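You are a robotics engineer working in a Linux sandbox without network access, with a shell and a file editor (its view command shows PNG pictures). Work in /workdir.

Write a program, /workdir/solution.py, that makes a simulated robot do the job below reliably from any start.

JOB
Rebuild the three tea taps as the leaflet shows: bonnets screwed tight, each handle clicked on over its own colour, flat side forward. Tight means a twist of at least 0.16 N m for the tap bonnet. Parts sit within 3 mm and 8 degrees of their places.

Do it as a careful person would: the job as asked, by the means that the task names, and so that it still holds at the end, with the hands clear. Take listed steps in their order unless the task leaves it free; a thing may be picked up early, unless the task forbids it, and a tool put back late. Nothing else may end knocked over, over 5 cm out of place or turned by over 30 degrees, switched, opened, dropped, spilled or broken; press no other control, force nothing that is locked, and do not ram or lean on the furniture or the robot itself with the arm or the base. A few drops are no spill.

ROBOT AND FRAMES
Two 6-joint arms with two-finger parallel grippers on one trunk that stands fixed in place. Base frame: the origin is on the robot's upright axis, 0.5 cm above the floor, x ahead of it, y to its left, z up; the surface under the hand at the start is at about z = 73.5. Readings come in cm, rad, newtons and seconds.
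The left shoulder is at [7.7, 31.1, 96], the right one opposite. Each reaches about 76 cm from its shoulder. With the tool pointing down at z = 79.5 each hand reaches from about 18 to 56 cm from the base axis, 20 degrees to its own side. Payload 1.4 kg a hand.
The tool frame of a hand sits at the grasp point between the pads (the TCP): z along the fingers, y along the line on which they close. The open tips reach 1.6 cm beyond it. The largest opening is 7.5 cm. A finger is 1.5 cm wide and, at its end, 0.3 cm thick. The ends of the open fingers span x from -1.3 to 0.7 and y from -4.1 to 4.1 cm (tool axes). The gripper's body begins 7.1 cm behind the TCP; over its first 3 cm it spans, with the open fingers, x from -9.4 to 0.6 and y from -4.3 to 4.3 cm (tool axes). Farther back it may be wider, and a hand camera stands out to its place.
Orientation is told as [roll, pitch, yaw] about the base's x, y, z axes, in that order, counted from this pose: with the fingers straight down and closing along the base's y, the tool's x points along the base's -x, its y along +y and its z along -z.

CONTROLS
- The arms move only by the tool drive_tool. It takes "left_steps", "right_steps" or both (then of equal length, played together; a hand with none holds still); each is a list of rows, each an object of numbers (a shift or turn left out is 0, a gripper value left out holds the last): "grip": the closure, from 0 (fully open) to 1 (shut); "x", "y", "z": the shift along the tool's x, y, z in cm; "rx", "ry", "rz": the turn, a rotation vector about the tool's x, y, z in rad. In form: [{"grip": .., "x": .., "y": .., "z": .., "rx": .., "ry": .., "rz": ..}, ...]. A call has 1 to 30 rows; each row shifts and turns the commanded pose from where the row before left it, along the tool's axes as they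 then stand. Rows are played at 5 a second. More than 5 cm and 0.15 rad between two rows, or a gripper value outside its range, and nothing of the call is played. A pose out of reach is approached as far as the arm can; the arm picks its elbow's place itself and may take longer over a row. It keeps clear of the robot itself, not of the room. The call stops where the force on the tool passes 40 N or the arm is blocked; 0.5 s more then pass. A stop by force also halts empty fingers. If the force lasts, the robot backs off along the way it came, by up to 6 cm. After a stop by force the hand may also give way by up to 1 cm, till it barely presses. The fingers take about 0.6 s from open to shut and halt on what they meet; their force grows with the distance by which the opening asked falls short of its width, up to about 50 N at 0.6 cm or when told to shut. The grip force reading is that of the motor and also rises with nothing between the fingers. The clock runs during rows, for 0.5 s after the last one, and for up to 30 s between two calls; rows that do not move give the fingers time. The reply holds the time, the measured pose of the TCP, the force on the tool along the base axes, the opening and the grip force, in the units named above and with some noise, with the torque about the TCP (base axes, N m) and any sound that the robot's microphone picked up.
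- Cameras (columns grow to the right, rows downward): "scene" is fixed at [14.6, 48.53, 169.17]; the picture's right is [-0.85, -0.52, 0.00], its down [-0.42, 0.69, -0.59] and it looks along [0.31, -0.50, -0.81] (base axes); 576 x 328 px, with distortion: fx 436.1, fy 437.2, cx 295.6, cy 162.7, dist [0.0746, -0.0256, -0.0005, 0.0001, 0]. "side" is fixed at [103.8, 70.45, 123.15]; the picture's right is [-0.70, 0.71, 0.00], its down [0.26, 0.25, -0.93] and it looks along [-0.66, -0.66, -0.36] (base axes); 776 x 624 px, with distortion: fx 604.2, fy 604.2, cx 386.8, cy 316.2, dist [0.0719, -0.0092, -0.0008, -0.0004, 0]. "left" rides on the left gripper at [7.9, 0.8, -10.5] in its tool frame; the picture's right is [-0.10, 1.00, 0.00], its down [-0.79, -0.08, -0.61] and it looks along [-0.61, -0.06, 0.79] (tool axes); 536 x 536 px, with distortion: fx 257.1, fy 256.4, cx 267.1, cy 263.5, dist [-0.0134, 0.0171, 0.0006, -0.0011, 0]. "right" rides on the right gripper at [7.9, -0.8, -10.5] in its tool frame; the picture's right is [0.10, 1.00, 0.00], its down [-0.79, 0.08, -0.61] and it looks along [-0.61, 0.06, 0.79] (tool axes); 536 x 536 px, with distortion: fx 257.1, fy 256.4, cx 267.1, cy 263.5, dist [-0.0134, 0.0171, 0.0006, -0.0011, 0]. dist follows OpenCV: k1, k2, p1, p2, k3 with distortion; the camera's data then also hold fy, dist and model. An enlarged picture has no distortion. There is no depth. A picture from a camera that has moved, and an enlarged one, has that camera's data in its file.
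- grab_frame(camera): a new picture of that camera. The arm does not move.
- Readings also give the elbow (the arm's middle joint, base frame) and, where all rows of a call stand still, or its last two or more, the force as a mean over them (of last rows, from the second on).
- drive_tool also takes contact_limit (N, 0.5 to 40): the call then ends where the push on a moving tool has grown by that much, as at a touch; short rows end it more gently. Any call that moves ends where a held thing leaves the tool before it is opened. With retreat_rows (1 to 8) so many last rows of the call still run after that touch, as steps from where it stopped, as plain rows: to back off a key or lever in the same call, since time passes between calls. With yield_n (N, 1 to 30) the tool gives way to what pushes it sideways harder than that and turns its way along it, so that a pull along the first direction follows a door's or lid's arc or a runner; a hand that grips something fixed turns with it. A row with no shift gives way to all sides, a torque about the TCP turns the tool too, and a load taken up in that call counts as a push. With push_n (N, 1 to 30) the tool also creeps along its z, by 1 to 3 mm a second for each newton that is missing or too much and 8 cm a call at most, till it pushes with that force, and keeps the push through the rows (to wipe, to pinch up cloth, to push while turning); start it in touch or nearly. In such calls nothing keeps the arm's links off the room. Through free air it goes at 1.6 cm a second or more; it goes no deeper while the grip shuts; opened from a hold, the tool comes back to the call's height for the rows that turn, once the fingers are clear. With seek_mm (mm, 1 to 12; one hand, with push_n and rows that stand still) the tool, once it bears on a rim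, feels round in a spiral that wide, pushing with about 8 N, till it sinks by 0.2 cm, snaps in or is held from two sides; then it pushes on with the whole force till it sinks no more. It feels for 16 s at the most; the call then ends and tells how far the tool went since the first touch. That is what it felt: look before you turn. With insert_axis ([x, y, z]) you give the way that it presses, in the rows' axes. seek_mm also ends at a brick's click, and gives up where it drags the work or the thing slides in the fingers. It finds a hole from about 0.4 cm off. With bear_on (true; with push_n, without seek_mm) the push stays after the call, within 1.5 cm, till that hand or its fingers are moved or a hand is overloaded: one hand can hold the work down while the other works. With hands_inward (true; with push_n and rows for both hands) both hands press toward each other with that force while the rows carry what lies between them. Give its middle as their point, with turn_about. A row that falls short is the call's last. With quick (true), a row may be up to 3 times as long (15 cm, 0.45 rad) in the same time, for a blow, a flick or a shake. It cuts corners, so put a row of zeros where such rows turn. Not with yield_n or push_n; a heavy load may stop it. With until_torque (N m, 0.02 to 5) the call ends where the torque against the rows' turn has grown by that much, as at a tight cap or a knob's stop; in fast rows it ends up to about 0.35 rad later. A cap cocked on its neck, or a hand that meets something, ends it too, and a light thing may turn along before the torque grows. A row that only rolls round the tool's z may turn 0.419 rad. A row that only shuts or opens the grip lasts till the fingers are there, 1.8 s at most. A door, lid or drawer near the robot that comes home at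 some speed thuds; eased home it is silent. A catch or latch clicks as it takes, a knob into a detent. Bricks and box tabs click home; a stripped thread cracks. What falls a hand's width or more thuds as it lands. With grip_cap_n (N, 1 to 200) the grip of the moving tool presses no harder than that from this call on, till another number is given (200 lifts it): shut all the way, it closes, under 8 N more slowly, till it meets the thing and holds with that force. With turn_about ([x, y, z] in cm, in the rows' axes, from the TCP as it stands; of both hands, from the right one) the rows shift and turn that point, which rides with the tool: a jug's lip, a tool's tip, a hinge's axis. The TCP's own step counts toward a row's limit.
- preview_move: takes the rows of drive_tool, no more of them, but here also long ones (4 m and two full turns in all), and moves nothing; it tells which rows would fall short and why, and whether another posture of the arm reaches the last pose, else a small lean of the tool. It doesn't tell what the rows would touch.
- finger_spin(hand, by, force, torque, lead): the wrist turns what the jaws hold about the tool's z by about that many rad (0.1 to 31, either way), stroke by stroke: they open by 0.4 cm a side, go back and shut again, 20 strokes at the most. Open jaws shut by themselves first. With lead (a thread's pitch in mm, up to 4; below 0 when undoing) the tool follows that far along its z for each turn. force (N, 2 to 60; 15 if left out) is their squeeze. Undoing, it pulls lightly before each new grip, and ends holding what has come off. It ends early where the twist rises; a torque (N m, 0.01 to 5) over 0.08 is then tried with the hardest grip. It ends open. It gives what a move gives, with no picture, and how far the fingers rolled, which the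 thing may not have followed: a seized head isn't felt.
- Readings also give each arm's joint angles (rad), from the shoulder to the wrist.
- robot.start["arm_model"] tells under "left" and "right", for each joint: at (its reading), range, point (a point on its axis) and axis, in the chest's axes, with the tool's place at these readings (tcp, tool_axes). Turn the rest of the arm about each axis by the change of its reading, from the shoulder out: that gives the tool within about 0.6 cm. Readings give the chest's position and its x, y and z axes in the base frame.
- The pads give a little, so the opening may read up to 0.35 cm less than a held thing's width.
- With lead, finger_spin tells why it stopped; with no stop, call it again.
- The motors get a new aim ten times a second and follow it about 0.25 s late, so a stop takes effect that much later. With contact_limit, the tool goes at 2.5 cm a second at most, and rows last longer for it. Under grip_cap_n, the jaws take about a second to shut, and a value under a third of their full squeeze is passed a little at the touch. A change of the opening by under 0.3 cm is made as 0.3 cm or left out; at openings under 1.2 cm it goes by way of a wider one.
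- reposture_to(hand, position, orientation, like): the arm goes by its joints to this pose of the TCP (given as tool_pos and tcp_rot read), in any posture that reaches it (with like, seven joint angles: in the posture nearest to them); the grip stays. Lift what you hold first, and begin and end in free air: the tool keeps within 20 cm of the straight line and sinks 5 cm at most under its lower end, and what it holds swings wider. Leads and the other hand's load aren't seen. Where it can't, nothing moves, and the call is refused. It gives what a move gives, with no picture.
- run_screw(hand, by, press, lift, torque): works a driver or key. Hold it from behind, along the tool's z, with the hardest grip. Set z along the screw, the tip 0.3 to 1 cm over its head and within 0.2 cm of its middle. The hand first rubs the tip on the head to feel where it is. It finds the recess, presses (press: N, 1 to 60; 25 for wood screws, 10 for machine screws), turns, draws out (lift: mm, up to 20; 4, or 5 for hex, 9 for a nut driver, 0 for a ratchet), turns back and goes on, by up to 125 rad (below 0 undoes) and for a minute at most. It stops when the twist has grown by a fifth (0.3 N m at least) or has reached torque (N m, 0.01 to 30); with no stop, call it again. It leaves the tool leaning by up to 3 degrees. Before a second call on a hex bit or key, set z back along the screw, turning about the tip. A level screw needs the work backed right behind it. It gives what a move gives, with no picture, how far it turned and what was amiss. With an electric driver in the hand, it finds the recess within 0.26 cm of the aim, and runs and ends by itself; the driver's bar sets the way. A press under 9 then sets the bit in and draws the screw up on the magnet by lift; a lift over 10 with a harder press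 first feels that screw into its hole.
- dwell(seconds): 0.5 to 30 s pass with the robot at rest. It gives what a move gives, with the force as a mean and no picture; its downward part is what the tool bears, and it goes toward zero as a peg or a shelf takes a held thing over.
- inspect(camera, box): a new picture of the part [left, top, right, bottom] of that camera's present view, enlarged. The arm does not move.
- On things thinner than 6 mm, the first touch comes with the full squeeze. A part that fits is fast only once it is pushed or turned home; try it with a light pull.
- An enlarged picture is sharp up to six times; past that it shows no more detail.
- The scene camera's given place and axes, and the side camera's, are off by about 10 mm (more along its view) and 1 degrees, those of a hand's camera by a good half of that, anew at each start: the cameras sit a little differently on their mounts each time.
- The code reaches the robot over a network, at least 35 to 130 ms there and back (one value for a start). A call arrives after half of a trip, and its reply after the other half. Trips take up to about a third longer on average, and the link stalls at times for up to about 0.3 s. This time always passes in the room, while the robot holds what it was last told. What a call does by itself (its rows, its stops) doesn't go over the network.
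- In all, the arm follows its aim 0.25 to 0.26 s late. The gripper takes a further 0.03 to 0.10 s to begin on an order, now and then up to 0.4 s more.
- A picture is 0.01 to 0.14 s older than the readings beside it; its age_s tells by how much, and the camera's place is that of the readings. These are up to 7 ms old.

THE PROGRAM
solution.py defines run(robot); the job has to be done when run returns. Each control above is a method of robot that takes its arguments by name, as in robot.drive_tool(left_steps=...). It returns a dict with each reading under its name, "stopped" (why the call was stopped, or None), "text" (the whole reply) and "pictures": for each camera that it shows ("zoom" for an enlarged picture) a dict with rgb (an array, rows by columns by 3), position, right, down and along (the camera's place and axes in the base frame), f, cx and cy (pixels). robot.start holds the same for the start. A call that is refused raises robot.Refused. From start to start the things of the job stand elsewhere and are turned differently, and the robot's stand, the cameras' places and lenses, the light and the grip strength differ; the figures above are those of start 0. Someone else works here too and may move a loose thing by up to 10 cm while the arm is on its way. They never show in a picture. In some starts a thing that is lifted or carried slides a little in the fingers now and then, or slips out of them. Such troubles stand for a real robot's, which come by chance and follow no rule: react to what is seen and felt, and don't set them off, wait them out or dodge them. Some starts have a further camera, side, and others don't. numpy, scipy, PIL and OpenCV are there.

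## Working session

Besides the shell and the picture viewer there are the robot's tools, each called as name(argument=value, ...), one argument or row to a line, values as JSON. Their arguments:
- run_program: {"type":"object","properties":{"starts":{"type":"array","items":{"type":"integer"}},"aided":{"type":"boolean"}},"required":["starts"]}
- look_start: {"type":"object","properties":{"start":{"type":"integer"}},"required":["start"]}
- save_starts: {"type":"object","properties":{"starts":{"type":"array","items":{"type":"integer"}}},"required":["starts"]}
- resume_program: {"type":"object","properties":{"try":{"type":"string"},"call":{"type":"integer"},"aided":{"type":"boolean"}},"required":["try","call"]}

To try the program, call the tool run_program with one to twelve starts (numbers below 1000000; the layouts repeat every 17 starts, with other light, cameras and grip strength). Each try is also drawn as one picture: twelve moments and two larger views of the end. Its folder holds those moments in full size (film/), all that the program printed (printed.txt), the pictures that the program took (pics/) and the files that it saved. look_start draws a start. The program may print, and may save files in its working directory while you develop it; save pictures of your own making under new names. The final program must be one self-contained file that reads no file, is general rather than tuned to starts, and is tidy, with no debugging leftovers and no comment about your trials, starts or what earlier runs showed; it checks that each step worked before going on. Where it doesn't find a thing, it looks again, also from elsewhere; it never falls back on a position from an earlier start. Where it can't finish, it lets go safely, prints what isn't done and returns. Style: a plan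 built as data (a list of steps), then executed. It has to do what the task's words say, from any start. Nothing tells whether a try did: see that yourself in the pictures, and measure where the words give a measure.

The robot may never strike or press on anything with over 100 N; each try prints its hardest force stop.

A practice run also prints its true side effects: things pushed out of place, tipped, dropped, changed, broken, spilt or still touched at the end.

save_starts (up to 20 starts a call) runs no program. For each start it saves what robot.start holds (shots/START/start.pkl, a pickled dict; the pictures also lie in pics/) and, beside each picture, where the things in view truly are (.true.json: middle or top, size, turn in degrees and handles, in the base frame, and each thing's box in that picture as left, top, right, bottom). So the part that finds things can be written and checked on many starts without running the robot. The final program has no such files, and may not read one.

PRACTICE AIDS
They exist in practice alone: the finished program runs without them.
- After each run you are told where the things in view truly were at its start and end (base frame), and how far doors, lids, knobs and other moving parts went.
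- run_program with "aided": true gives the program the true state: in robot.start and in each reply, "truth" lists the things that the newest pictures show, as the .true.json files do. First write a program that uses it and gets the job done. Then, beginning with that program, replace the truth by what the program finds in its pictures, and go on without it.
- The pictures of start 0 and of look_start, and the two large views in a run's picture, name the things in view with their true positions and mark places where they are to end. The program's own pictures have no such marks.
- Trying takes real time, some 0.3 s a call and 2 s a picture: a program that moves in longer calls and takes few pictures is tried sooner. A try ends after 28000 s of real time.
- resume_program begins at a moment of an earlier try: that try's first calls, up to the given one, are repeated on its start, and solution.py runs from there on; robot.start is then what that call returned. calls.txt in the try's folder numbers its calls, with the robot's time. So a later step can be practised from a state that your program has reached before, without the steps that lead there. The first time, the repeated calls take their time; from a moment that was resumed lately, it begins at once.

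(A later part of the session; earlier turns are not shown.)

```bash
        """Measures the parts that show in a tap."""
        inside = [part for part in self.parts if part.tap == tap]
        self.look("stand")
        for part in inside[-2:]:
            if part is inside[-1] or part.name == "stem":
                if not self.see_resting(part) and not self.held:
                    self.lose(part, f"did not stay in the {tap} tap")
                say('   NOW', part.at[:3, 3] - (0, TAPS[tap], 0), int(lean_of(part.at) / DEG), int(yaw_of(part.at) / DEG))  #dev

    def see_held(self):
        """Measures the held part, which may have swung or slid between the pads."""
        part = self.held
        doubt = spread(0.05, (0.015, 0.06, 0.015), inv(part.at) @ pose(PAD)) * (1 + 8 * part.stray) + spread((0, 0, 0.2), 0)
        swung = [about(PAD, turn((0, swing, 0))) @ part.at for swing in (-0.44, -0.22, 0.22, 0.44)]
        return self.examine(part, doubt, [*swung, inv(self.tool) @ raised(self.where(part), -0.7)])

    def come_over(self, part, grip):
        """Brings the open fingers to just above a part and measures where it is."""
        top = corners_of(placed(part.shape, part.at))[:, 2].max() - carry(part.at @ grip, PAD)[2] + 0.8
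        for _ in range(2):
            self.travel(raised(self.where(part) @ grip, top + 3), part.gape(grip))
            (self.look if part.stray else self.must_see)(part.on)
            if self.misses(raised(self.where(part) @ grip, top + 3), PAD) < 2.5:
                break
        self.servo(part.on, raised(part.at @ grip, top + 0.7), within=0.2)
        if not self.see_resting(part):
            self.lose(part, "is not where it was")

    def close_on(self, part, grip):
        """Brings the fingers down round a part and shuts them."""
        self.settle(raised(self.where(part) @ grip, (self.tool - self.where(part) @ grip)[2, 3]), PAD, 0.35)
        self.go(raised(self.where(part) @ grip, 0.1), step=0.6, learn=0.3)
        if part.stray:
            self.settle(self.where(part) @ grip, PAD, 0.14)
        else:
            self.servo(part.on, part.at @ grip)
        self.relax()
        self.grip(0, part.kind.squeeze)
        say('   closed', len(LOG) - 1, self.opening, carry(self.tool, PAD) - carry(self.where(part) @ grip, PAD))  #dev
        if abs(self.opening - part.width(grip)) > 0.45:
            self.grip(part.gape(grip))
            raise Trouble(f"the fingers missed the {part.name}")

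    def take_hold(self, part, grip):
        self.come_over(part, grip)
        self.close_on(part, grip)
        part.on, part.at = self.side, inv(self.tool) @ self.where(part)
        part.at[1, 3] -= carry(part.at @ grip, PAD)[1]

    def pick(self, part, grip):
        self.take_hold(part, grip)
        part.tap, part.fast = None, False
        self.go(raised(self.tool, 3), step=0.5)

    def let_go(self, ground, tap=None):
        """Opens the fingers and lifts them clear of the part."""
        part = self.held
        at = inv(self.places[ground]) @ self.where(part)
        self.grip(part.gape(inv(part.at)))
        part.on, part.at, part.tap, part.stray = ground, at, tap, not tap
        self.go(raised(self.tool, 3.5), step=0.7, learn=0.3)

    def leave_in(self, tap):
        self.look("stand")
        self.let_go("stand", tap)
        self.see_tap(tap)

    def insert(self, tap, rise=0.0):
        """Lowers the held part lightly into a tap or over its stem, feeling round if it does not go; its seat
        stands higher by rise. Gives the tool's pose in the stand's frame at which the part would be seated."""
        part, kind = self.held, self.held.kind
        yaw = SPINS[self.tap_costs(part, tap, inv(part.at)).argmin()]

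        def goal(z):
            return in_tap(tap, z + rise, yaw) @ inv(part.at)

        self.travel(self.places["stand"] @ goal(kind.clear + 3))
        self.must_see("stand")
        self.see_held()
        if not np.isfinite(self.costs(part, self.places["stand"] @ in_tap(tap, kind.entered, yaw), inv(part.at)[None])):
            raise Trouble(f"the {part.name} has turned in the fingers")
        for ahead, aside in FEELING:
            nudge = pose(turn(UP * yaw_of(goal(0))) @ (ahead, aside, 0))
            self.servo("stand", nudge @ goal(kind.clear + 0.45), part.at[:3, 3])
            self.see_held()
            self.settle(self.places["stand"] @ nudge @ goal(kind.clear + 0.35), part.at[:3, 3], 0.13)
            self.lower(self.places["stand"] @ nudge @ goal(kind.lowered), LIGHT_PUSH)
            left = (self.tool - self.places["stand"] @ goal(kind.entered))[2, 3]
            say('   LOWERED', ahead, aside, left + kind.entered + rise)  #dev
            if left < 0:
                return goal(kind.seat - rise)
            self.go(self.places["stand"] @ nudge @ goal(kind.clear + 0.45), step=0.5)
        self.go(raised(self.tool, 2.5), step=0.5)
        self.see_tap(tap)
        raise Trouble(f"the {part.name} does not go into the {tap} tap")

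    def ease_down(self, goal):
        """Sets the held spring square on the stem's flange: if it falls or rocks there, it may jump off."""
        self.look("stand")
        part, goal = self.held, self.places["stand"] @ goal
        for slack in np.linspace(1, 1.8, 16):
            self.go(raised(goal, 0.4))
            self.go(goal, learn=0.25)
            say('      ease', carry(self.tool, PAD) - carry(goal, PAD), lean_of(self.where(part)) / DEG)  #dev
            miss = norm((self.where(part) - goal @ part.at)[:3, 3])
            if miss < 0.12 * slack and lean_of(self.where(part)) < 0.45 * slack * DEG:
                break
        self.see_held()
        if lean_of(self.where(part)) > 4.5 * DEG:
            raise Trouble("the spring has turned in the fingers")

    def press_home(self, goal):
        """Pushes the held stem down to goal, and then somewhat harder than that took."""
        goal = self.places["stand"] @ goal
        push = self.lower(goal, HARDEST_PUSH)
        for more in (4, 7, 9):
            self.bear(goal, min(push + more, HARDEST_PUSH))
        self.bear(goal, 3)

    def screw_stroke(self, part, readings):
        """Turns the gripped bonnet clockwise, in short steps once the torque rises. Adds to the readings of the
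        torque (N m) about its axis and tells whether it has come tight."""
        axis, first, turned = carry(self.places["stand"], (0, TAPS[part.tap], 0)), self.tool, 0.0
        while turned < STROKE - 0.01:
            angles = turned + np.linspace(0, min((5 if readings[-1] > 0.15 else 15) * DEG, STROKE - turned), 4)[1:]
            start, turned = raised(first, (self.tool - first)[2, 3]), angles[-1]
            poses = [about(axis, turn(-UP * angle)) @ start for angle in angles]
            self.follow(poses, push=3)
            readings.append((self.torque + np.cross(self.tool[:3, 3] - axis, self.force) / 100)[2])
            say('      tw', len(LOG) - 1, turned / DEG, 'lag', wrap(yaw_of(self.tool) - yaw_of(poses[-1])) / DEG, 'tz', readings[-1], carry(self.tool, PAD) - carry(poses[-1], PAD), self.force, self.opening)  #dev
            if readings[-2] > TIGHT_READING - 0.1 and readings[-1] > TIGHT_READING:
                return True
            if self.stopped or self.misses(poses[-1], PAD) > 0.7:
                break
        return False

    def screw(self, part, grip):
        """Screws a bonnet down, stroke by stroke. Tells whether it has come tight."""
        readings = [0.0]
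        self.come_over(part, grip)
        for _ in range(14):
            part.at = in_tap(part.tap, part.at[2, 3])
            say('   STROKE', part.at[2, 3])  #dev
            self.close_on(part, grip)
            first = self.tool
            tight = self.screw_stroke(part, readings)
            self.relax()
            self.grip(part.gape(grip) + 0.4)
            if tight:
                break
            back = np.linspace(wrap(yaw_of(self.tool) - yaw_of(first)), 0, 14)
            self.follow([self.where(part) @ flat_pose(0, 0, 0.2, angle) @ grip for angle in back])
            self.examine(part, spread((0.05, 0.05, 0.3), 0.03))
        self.go(raised(self.tool, 3.5), step=0.7)
        return tight

    def click_on(self, part, grip):
        """Turns a handle on its stem till its flat side is forward, and presses till it clicks."""
        self.take_hold(part, grip)
        for _ in range(4):
            self.look("stand")
            self.see_held()
            at = inv(self.places["stand"]) @ self.where(part)
            askew = wrap(yaw_of(at), np.pi)
            goal = self.places["stand"] @ in_tap(part.tap, at[2, 3], yaw_of(at) - askew) @ inv(part.at)
            say('   askew', askew / DEG, lean_of(at) / DEG, at[:3, 3])  #dev
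            if abs(askew) < 2 * DEG and lean_of(at) < 2 * DEG:
                break
            left = np.linspace(askew, 0, 2 + int(abs(askew) / (4 * DEG)))[1:]
            self.follow([about((goal @ part.at)[:3, 3], turn(UP * angle)) @ goal for angle in left], push=1)
        for push in range(6, HARDEST_PUSH + 1, 2):
            if part.fast or (goal - self.tool)[2, 3] > 0.9:
                break
            self.bear(goal, push)
        self.bear(goal, 3)
        self.relax()
        self.leave_in(part.tap)

    def back_off(self):
        """Frees the hand after a step that did not work."""
        self.relax()
        if not self.held:
            self.grip(min(self.opening + 1, FULL_OPENING))
        self.go(raised(self.tool, np.clip(TABLE_HEIGHT + 24 - self.tool[2, 3], 0, 5)), step=0.7)

    def park(self):
        if self.tool[0, 3] > 28 or self.tool[1, 3] * self.outward < 35 or self.tool[2, 3] < 94:
            self.stand_at(26, 38, 97, 0, 10)
EOF
cat > dev/m8_stray.py <<'EOF'
from m7_work import *  #dev

# ---------------------------------------------------------------- parts that were moved or have fallen

TILE = 12.0
FREE_SPOTS = ((31, 20), (27, 13), (24, 24))
REGRIP_COST = 2.0


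def square(step, count):
    """Offsets on a level square grid, the nearest first."""
    line = step * (np.arange(count) - (count - 1) / 2)
    return np.array(sorted(itertools.product(line, line, [0]), key=norm))


class Retriever(Hand):
    """A hand that finds stray parts and lays them down anew till it can take them the right way up."""

    def on_ground(self, spots):
        """The spots, sunk to the table, a board or the stand's plate."""
        heights = np.zeros(len(spots))
        for name, at in self.places.items():
            slab, local = FIXTURE_SHAPES[name][0][0].corners(), carry(inv(at), spots)
            heights[((local > slab.min(0)) & (local < slab.max(0)))[:, :2].all(1)] = slab[:, 2].max()
        return np.c_[spots[:, :2], heights + self.places[self.nearest(spots[0])][2, 3]]

    def peer_at(self, spot, aside):
        """Holds the camera high over the near side of the table, with the spot between the open fingers."""
        x, y = np.clip(spot[0] - 4, 26, 42), np.clip(spot[1] * self.outward + aside, -4, 30)
        yaw = np.clip(np.arctan2(spot[1] * self.outward - y, spot[0] - x + 8) / DEG, -50, 50)
        self.stand_at(x, y, TABLE_HEIGHT + 21, yaw, np.clip(spot[0] - 55, 0, 15), FULL_OPENING)
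        self.look(self.nearest(spot))

    def scan(self, part, spot):
        """Searches a tile of the table round a spot for a lost part. Gives the best fit."""
        cells = [self.on_ground(spot + cell + square(TILE / 51, 17)) for cell in square(TILE / 3, 3)]
        radius = ball_round(part.shape[0][0])[1]
        sight = self.sight(self.picture(spot + square(TILE + radius, 2)))
        lying = [rest for rest in part.rests(SPINS[::2]) if abs(rest[2, 2]) < 0.9]
        standing = part.rests([0]) + [flat_pose(0, 0, 0, yaw) for yaw in SPINS[:18:3 if part.name == "handle" else 18]]
        slack = 0.11 * radius * sight.view.f / norm(spot - self.camera[:3, 3])
        guesses = sweep(part.shape, lying + standing, cells, sight, slack)
        gaps = distance_to(self.things(), np.array([carry(guess, part.middle) for guess in guesses]).reshape(-1, 3))
        fits = [Fit(None, None, 0.0, 0)]
        for guess in [guess for guess, gap in zip(guesses, gaps) if gap > 0.3][:20]:
            doubt = spread((0.4, 0.4, 0.15), (0.07, 0.07, 0.15), pose(part.middle, guess[:3, :3].T))
            fit = refine(part.shape, guess, doubt, [sight], spacing=3)
            whole = len(edges_of(placed(part.shape, fit.pose), self.camera[:3, 3], 3 / sight.view.f))
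            fits.append(fit._replace(support=fit.support * min(fit.count / whole + 0.3, 1)))
        best = max(fits, key=lambda fit: fit.support); LOG[-1].update(scan=(self.parts.index(part), spot))  #dev
        if best.count: note_fit(self.parts.index(part), best); say('   SCAN', len(LOG) - 1, best.support, int(lean_of(best.pose) / DEG), true_near(part, best.pose).split(' d ')[-1])  #dev
        return max(fits, key=lambda fit: fit.support)

    def confirm(self, part, at, tap=None):
        """Checks by an enlarged picture whether a lost part is at this pose, and notes it there if so."""
        last, part.on = part.at, self.nearest(at[:3, 3])
        part.at, part.tap, part.stray = inv(self.places[part.on]) @ at, tap, not tap
        if not self.see_resting(part):
            part.on, part.at, part.tap = None, last, None
        return bool(part.on)

    def putting_costs(self, part, taps, grips):
        """For each grip, how awkward it is to bring the part in it to the worst of these taps."""
        return 1.5 * np.max([self.tap_costs(part, tap, grips).min(-1) for tap in taps], axis=0)

    def detours(self, part, taps):
        """The poses in which the part can be laid on a free spot of the table, and the cost of getting it to
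        the taps from each of them and from each row of grips."""
        spots = self.on_ground(np.array([(x, y * self.outward, TABLE_HEIGHT) for x, y in FREE_SPOTS]))
        rests = pose(spots[distance_to(self.things(part), spots, 6.0).argmax()]) @ np.array(part.rests(SPINS[::3]))
        grips, across = grips_on(part.kind)[:, ::9], slice(None, None, 2)
        laying = self.costs(part, rests[:, None, None], grips)
        from_grips = self.putting_costs(part, taps, grips[:, :2])
        laying = np.minimum(laying[..., :2], laying[..., 2:])
        if part.name != "handle":
            laying[:] = laying.min(-1, keepdims=True)
        for _ in range(4):
            from_rests = (laying + from_grips).min((1, 2))
            from_grips = np.minimum(from_grips, REGRIP_COST + (laying + from_rests[:, None, None]).min(0))
        return rests, from_rests, np.tile(from_grips.repeat(9, axis=1), 2)

    def lay_down(self, taps):
        """Lays the held part on the table, in the way that is best for getting it to the taps."""
        part = self.held
        self.see_held()
        rests, onward, _ = self.detours(part, taps)
        rests = rests[:, None] @ [flat_pose(0, 0, 0, spin) for spin in SPINS[::18 if part.name == "handle" else 1]]
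        costs = self.costs(part, raised(rests, 0.3), inv(part.at)) + np.minimum(onward, 99)[:, None]
        say('   LAY', costs.min(), int(lean_of(rests[cheapest(costs)]) / DEG))  #dev
        if np.isfinite(costs.min()):
            goal = rests[cheapest(costs)] @ inv(part.at)
        else:
            goal = pose(carry(rests[0, 0], part.middle) + UP * 1.5, tool_rotation(0, 0))
        lowest = corners_of(placed(part.shape, goal @ part.at))[:, 2].min() - self.on_ground(goal[None, :3, 3])[0, 2]
        self.travel(raised(goal, 1.5 - lowest))
        self.lower(raised(goal, -0.8 - lowest), LIGHT_PUSH)
        self.go(raised(self.tool, 0.05))
        self.let_go(self.nearest(goal[:3, 3]))
        if not self.see_resting(part):
            self.lose(part, "did not stay where it was laid")
EOF
cat > tmp/ed.py <<'EOF'
import sys,re;sys.path.insert(0,'/workdir/dev')
from sub import *
sub('m8_stray.py','grips, across = grips_on(part.kind)[:, ::9], slice(None, None, 2)','grips = grips_on(part.kind)[:, ::9]')
sub('m9_job.py','from m7_work','from m8_stray')
sub('m9_job.py','[Hand(robot','[Retriever(robot')
sub('m9_job.py','ATTEMPTS = 4','ATTEMPTS = 6')
cut('m9_job.py','    def easiest(','    def survey(','''    def easiest(self, parts, costs_of):
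        """The hand, part and grip with the least cost, or None."""
        costs, hand, part = min(((costs_of(hand, part), hand, part) for hand in self.hands for part in parts),
                                key=lambda option: option[0].min())
        say('   EASIEST', hand.side, self.parts.index(part), cheapest(costs)[0] * 5 - 177, cheapest(costs)[1] * 10 - 180, costs.min())  #dev
        if np.isfinite(costs.min()):
            return self.use(hand), part, grips_on(part.kind)[cheapest(costs)]

    def part_in(self, name, tap):
        return next((part for part in self.parts if (part.name, part.tap) == (name, tap)), None)

''')
cut('m9_job.py','    def fetch(','','''    def search(self, part, tap):
        """Looks for a lost part in the tap, then on the table ever farther round where it was last, and then
        again from other places. Tells whether it is found."""
        def hand_over(place, aside):
            free = [hand for hand in self.hands if not hand.held]
            hand = self.use(max(free, key=lambda hand: hand.outward * carry(hand.places["stand"], place)[1]))
            hand.peer_at(carry(hand.places["stand"], place), aside)
            return hand

        def in_the_tap():
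            if self.part_in(part.name, tap):
                return False
            hand = hand_over((0, TAPS[tap], 0), 0)
            return hand.confirm(part, hand.places["stand"] @ in_tap(tap, part.kind.seat, yaw_of(part.at)), tap)

        def on_the_table(count, aside, strictness):
            for place in carry(part.at, part.middle) * (1, 1, 0) + square(TILE, count):
                x, y, _ = carry(self.hands[0].places["stand"], place)
                if 16 < x < 76 and abs(y) < 58:
                    hand = hand_over(place, aside)
                    fit = hand.scan(part, carry(hand.places["stand"], place))
                    if fit.support > strictness * part.kind.support and hand.confirm(part, fit.pose):
                        return True
            return False

        say('   SEARCH', part.name, part.at[:3, 3])  #dev
        return in_the_tap() or any(on_the_table(*sweep) for sweep in SWEEPS)

    def spares(self, name, tap):
        """The part of this kind that is in the tap, or else those that could go there. Lost ones are sought first."""
        for part in self.parts:
            if not part.on and not part.missing:
                part.missing = not self.search(part, tap)
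        found = [part for part in self.parts if part.name == name and part.on and part.colour in ("any", tap)]
        spares = [part for part in found if part.tap == tap] or [part for part in found if not part.tap]
        if not spares:
            raise Trouble(f"no {name} for the {tap} tap is to be found")
        return spares

    def fetch(self, name, tap, taps):
        """Gets a part for a tap into a hand, in a grip that is good for all these taps. Gives that hand."""
        for _ in range(5):
            spares = self.spares(name, tap)
            hand = next((hand for hand in self.hands if hand.held in spares), None) or self.take_up(spares, taps)
            if np.isfinite(hand.putting_costs(hand.held, taps, inv(hand.held.at))):
                return self.use(hand)
            self.use(hand).lay_down(taps)
        raise Trouble(f"the {name} can't be taken the right way up")

    def take_up(self, spares, taps):
        """Picks the part that is easiest to bring to the taps, straight or else by way of the table."""
        sample, grips = spares[0], grips_on(spares[0].kind)[:, :18:9]
        for costs_of in (lambda hand: np.tile(hand.putting_costs(sample, taps, grips).repeat(9, axis=1), 2),
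                         lambda hand: hand.detours(sample, taps)[2]):
            onward = {hand: costs_of(hand) for hand in self.hands}
            if choice := self.easiest(spares, lambda hand, part: hand.grip_costs(part, hand.where(part)) + onward[hand]):
                hand, part, grip = choice
                hand.pick(part, grip)
                return hand
        raise Trouble(f"no hand can take the {sample.name}")

    def fit(self, name, tap):
        """Brings a part to its tap, or sets the one that is askew in it in afresh."""
        part = self.part_in(name, tap)
        if part and part.sits:
            return
        hand = self.fetch(name, tap, [tap])
        part, seated = hand.held, hand.insert(tap)
        if name == "spring":
            hand.ease_down(seated)
            self.part_in("stem", tap).kind = KINDS["stem"]._replace(hold=3.0)
        else:
            hand.relax()
        hand.leave_in(tap)
        if not part.sits:
            raise Trouble(f"the {name} is askew in the {tap} tap")

    def seat(self, name, tap):
        """Pushes a plug that stands proud down into its tap, with a stem."""
        part = self.part_in(name, tap)
        if part.rise > 0.25:
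            hand = self.fetch("stem", tap, TAPS)
            hand.press_home(hand.insert(tap, part.rise))
            hand.go(raised(hand.tool, 5), step=0.5)
            hand.see_tap(tap)
        if part.rise > 0.25:
            raise Trouble(f"the plug sticks in the {tap} tap")

    def reach(self, part, costs_of):
        """The hand and grip that are best for working on a part in its tap."""
        if choice := self.easiest([part], costs_of):
            return choice[::2]
        raise Trouble(f"no hand reaches the {part.name} of the {part.tap} tap")

    def tighten(self, name, tap):
        def stroke_costs(hand, part):
            costs = hand.grip_costs(part, hand.where(part))
            return np.max([np.roll(costs, k, axis=1) for k in range(round(STROKE / np.ptp(SPINS[:2])) + 1)], axis=0)

        part = self.part_in(name, tap)
        if not part.fast:
            part.at = in_tap(tap, part.at[2, 3])
            hand, grip = self.reach(part, stroke_costs)
            tight = hand.screw(part, grip)
            hand.see_tap(tap)
            part.fast = tight and part.rise < 0.3
            say('   TIGHT', tight)  #dev
        if not part.fast:
            raise Trouble(f"the bonnet of the {tap} tap is not tight")

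    def click(self, name, tap):
        def turning_costs(hand, part):
            straight = hand.where(part) @ flat_pose(0, 0, 0, -wrap(yaw_of(part.at), np.pi))
            return hand.grip_costs(part, hand.where(part)) + hand.grip_costs(part, straight)

        def done():
            return part.fast and abs(wrap(yaw_of(part.at), np.pi)) < 5 * DEG

        part = self.part_in(name, tap)
        if not done():
            hand, grip = self.reach(part, turning_costs)
            hand.click_on(part, grip)
        if not done():
            raise Trouble(f"the {tap} handle is not clicked on straight")

    def carry_out(self, step):
        """Tries a step a few times, after making good what has come undone at its tap. Tells whether it worked."""
        steps = [other for other in PLAN[:PLAN.index(step) + 1] if other.tap == step.tap]
        for attempt in range(ATTEMPTS):
            note_step(self, step, attempt)  #dev
            try:
                for hand in self.hands if attempt else ():
                    hand.back_off()
                for other in steps:
                    getattr(self, other.action)(other.part, other.tap)
                return True
            except (Trouble, self.robot.Refused) as trouble:
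                problem = trouble
                say('TROUBLE', len(LOG) - 1, problem)  #dev
        print("Giving up on a step:", problem)
        self.clear_hands()
        return False

    def clear_hands(self):
        """Lays down what the hands hold and takes them away from the work."""
        for hand in self.hands * 2:
            with contextlib.suppress(Trouble, self.robot.Refused):
                hand.back_off()
                if hand.held:
                    self.use(hand).lay_down(TAPS)
                hand.park()


def run(robot):
    job, undone = Job(robot), []
    for step in PLAN:
        if dev_skip(job, step): continue  #dev
        if any(failed.tap in (None, step.tap) for failed in undone) or not job.carry_out(step):
            undone.append(step)
    job.clear_hands()
    for step in undone:
        print("Not done:", *filter(None, (step.action, step.tap, step.part)))
''')
sub('m9_job.py','CALIBRATION_POSES =','''# Searching: tiles along a side, how far (cm) the camera stands aside, and how good a fit has to be.
SWEEPS = ((3, 0, 1.3), (3, 14, 1.3), (7, -12, 1.2))
CALIBRATION_POSES =''')
sub('m1_geom.py','import functools','import contextlib\nimport functools')
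sub('m3_things.py','self.colour, self.tap, self.fast, self.stray = "any", None, False, False','self.colour, self.tap = "any", None\n        self.fast = self.stray = self.missing = False')
sub('m3_things.py','its place on the board."""','its place on the board; missing: sought in vain."""')
EOF
python3 tmp/ed.py; python3 dev/build.py dev; cat > dev/cover.py <<'EOF'
"""coverage of the regrasp planner for random fallen parts"""
import sys,pickle,time;sys.path.insert(0,'/workdir');sys.path.insert(0,'/workdir/dev')
from dry import *
rng=np.random.default_rng(int(sys.argv[1]));N=int(sys.argv[2])
for name in KINDS:
    res=[];t0=time.time()
    job=mk(int(rng.integers(17)));part=next(p for p in job.parts if p.name==name);tap='red' if name in('plug','stem','spring') else 'green'
    part.colour=tap if name=='handle' else 'any'
    h=job.hands[0];a=h.where(part)[:3,3];b=carry(h.places['stand'],(0,0,0))
    g=grips_on(part.kind)[:,:18:9]
    D={k:np.tile(k.putting_costs(part,[tap],g).repeat(9,axis=1),2) for k in job.hands};t1=time.time()
    E={k:k.detours(part,[tap]) for k in job.hands};t2=time.time()
    print(name,'rests',E[h][1].reshape(-1,12).round(0).tolist())
    for n in range(N):
        s=a+(b-a)*rng.uniform(0,1.2)+rng.normal(0,4,3)*(1,1,0)
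        R=[r for r in part.rests([rng.uniform(-3.14,3.14)]) if r[2,2]<.9]
        W=pose(h.on_ground(s[None])[0])@R[rng.integers(len(R))]
        part.on=None
        if distance_to(h.things(),carry(W,part.middle)[None])<.55: continue
        part.on='stand';part.at=inv(h.places['stand'])@W
        C={k:k.grip_costs(part,W) for k in job.hands}
        d=min((C[k]+D[k]).min() for k in C);e=min((C[k]+E[k][2]).min() for k in C);e2=min((C[k]+E[k][2])[:-2].min() for k in C)
        res.append('d%.0f'%d if d<99 else ('r%.0f'%e+('E' if e2>99 else '')) if e<99 else 'X(%d,%d)'%tuple(part.at[:2,3]))
    print('  ',' '.join(res),'| %.1f %.1f'%(t1-t0,t2-t1))
EOF
python3 dev/cover.py 1 30
```

```text
plug rests [[1.0, 1.0, 1.0, 1.0, 1.0, 1.0, 1.0, 1.0, 1.0, 1.0, 1.0, 1.0], [3.0, 2.0, 1.0, 1.0, 1.0, 1.0, 1.0, 1.0, 1.0, 2.0, 2.0, 3.0], [inf, inf, inf, inf, inf, inf, inf, inf, inf, inf, inf, inf]]
   X(1,-10) X(2,1) X(-4,20) r4 d1 d1 X(3,-6) X(-6,6) r6 d2 X(0,-6) X(-5,4) X(-6,2) X(0,19) X(-1,0) X(3,2) X(2,8) X(-11,18) X(0,17) r4 r4 X(-1,14) X(0,31) X(-1,-1) X(-7,10) r6 X(4,-8) r5 X(0,-1) | 1.2 3.3
stem rests [[3.0, 2.0, 2.0, 1.0, 1.0, 1.0, 4.0, 4.0, 4.0, 3.0, 3.0, 3.0]]
   X(2,4) X(0,8) X(0,12) d2 r4 r4 X(-2,9) r5 X(0,22) r4 r4 d4 X(0,1) d4 d2 d2 d2 X(-1,-9) X(-6,17) X(3,11) d2 X(0,-10) r4 d2 r5E r5 | 1.3 1.7
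spring rests [[0.0, 0.0, 0.0, 0.0, 0.0, 0.0, 0.0, 0.0, 0.0, 0.0, 0.0, 0.0], [2.0, 2.0, 1.0, 1.0, 1.0, 1.0, 1.0, 1.0, 1.0, 1.0, 2.0, 2.0]]
   r4 r4 X(4,-1) r4 d2 X(4,5) r4 X(4,9) r4 X(12,5) r3E r4 X(2,13) d4 d2 r4 X(1,-1) X(6,9) X(4,12) r3 r3 X(1,8) r4 X(10,16) X(0,5) X(8,2) | 1.2 2.6
bonnet rests [[2.0, 2.0, 1.0, 2.0, 2.0, 1.0, 2.0, 2.0, 1.0, 2.0, 2.0, 1.0], [4.0, 2.0, 1.0, 1.0, 1.0, 1.0, 1.0, 1.0, 1.0, 1.0, 3.0, 3.0], [4.0, 4.0, 4.0, 3.0, 3.0, 3.0, 3.0, 3.0, 3.0, 4.0, 4.0, 4.0], [5.0, 5.0, 5.0, 5.0, 5.0, 5.0, 5.0, 5.0, 5.0, 5.0, 5.0, 5.0]]
   X(2,-1) r4 X(1,-11) r3E r4 X(1,0) X(-1,-2) r3 X(1,-2) r4 r3E d1 r4 X(2,4) r4 r3E d1 X(0,-7) d3 X(5,-2) X(5,-9) r5 r4 d2 d3 X(-1,-10) X(8,3) r4 d2 X(0,-10) | 1.2 3.9
handle rests [[4.0, 2.0, 2.0, 2.0, 1.0, 1.0, 1.0, 1.0, 1.0, 2.0, 3.0, 4.0], [4.0, 2.0, 1.0, 1.0, 1.0, 1.0, 1.0, 1.0, 1.0, 1.0, 3.0, 4.0]]
   X(11,-10) X(0,-5) r4E d1 d2 d1 r4 X(10,-10) r4E X(4,-5) X(3,-1) d2 X(1,-3) d3 r4 r4 r4E r4 r4E X(2,-1) X(1,-5) r5 X(1,-4) d1 r4E X(1,7) X(4,-19) X(-1,-7) d2 X(1,2) | 0.8 1.7
```

```bash
cd /workdir && ls dev && wc -l dev/m*.py && cat dev/m0*.py dev/m1*.py
```

```text
ba.py
base0.py
bias.py
brief.py
build.py
cover.py
devlog.py
dry.py
fling.py
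lag.py
m1_geom.py
m2_shape.py
m3_things.py
m4_vision.py
m5_arm.py
m6_hand.py
m7_work.py
m8_stray.py
m9_job.py
offl.py
old
pm.py
stands.py
sub.py
track.py
util.py
v.py
x1.py
x2.py
x3.py
x4.py
x5.py
   91 dev/m1_geom.py
  228 dev/m2_shape.py
  141 dev/m3_things.py
  171 dev/m4_vision.py
  161 dev/m5_arm.py
  196 dev/m6_hand.py
  297 dev/m7_work.py
  100 dev/m8_stray.py
  240 dev/m9_job.py
 1625 total
import contextlib
import functools
import itertools
import re
from collections import namedtuple

import cv2
import numpy as np
from scipy.spatial import ConvexHull
from scipy.spatial.transform import Rotation

# ---------------------------------------------------------------- poses
# A pose is a 4 x 4 matrix, a twist is (shift, rotation vector); lengths are in cm.

UP = np.array([0.0, 0.0, 1.0])
TOOL_DOWN = np.diag([-1.0, 1.0, -1.0])
DEG = np.pi / 180
norm, inv = np.linalg.norm, np.linalg.inv


def unit(v):
    return v / np.maximum(norm(v, axis=-1, keepdims=True), 1e-12)


def wrap(angle, period=2 * np.pi):
    return (angle + period / 2) % period - period / 2


def turn(vector):
    return cv2.Rodrigues(np.asarray(vector, float))[0]


def turn_vector(rotation):
    return Rotation.from_matrix(rotation).as_rotvec()


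def pose(place=(0, 0, 0), rotation=np.eye(3)):
    out = np.eye(4)
    out[:3, :3], out[:3, 3] = rotation, place
    return out


def flat_pose(x, y, z, yaw=0.0):
    return pose((x, y, z), turn(UP * yaw))


def raised(p, height):
    return pose(UP * height) @ p


def about(point, rotation):
    """The motion that turns things about a point."""
    return pose(point - rotation @ point, rotation)


def carry(p, points):
    return np.asarray(points, float) @ p[:3, :3].T + p[:3, 3]


def from_twist(twist):
    return pose(twist[:3], turn(twist[3:]))


def to_twist(p):
    return np.r_[p[:3, 3], turn_vector(p[:3, :3])]


def yaw_of(p):
    return np.arctan2(-p[0, 1], p[1, 1])


def lean_of(p):
    """Angle between a pose's z and the z of the frame that it is given in."""
    return np.arccos(np.clip(p[2, 2], -1, 1))


def align(a, b):
    """The least rotation that takes the unit vector a to b."""
    axis = np.cross(a, b)
    return turn(unit(axis) * np.arctan2(norm(axis), a @ b))


def spread(shift, angle, frame=np.eye(4)):
    """Covariance of a twist that has these deviations along and about the axes of frame."""
    rotation, place = frame[:3, :3], frame[:3, 3]
    adjoint = np.zeros((6, 6))
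    adjoint[:3, :3] = adjoint[3:, 3:] = rotation
    adjoint[:3, 3:] = np.cross(place, rotation.T).T
    root = adjoint * np.r_[np.broadcast_to(shift, 3), np.broadcast_to(angle, 3)]
    return root @ root.T
cat: 'dev/m0*.py': No such file or directory
```

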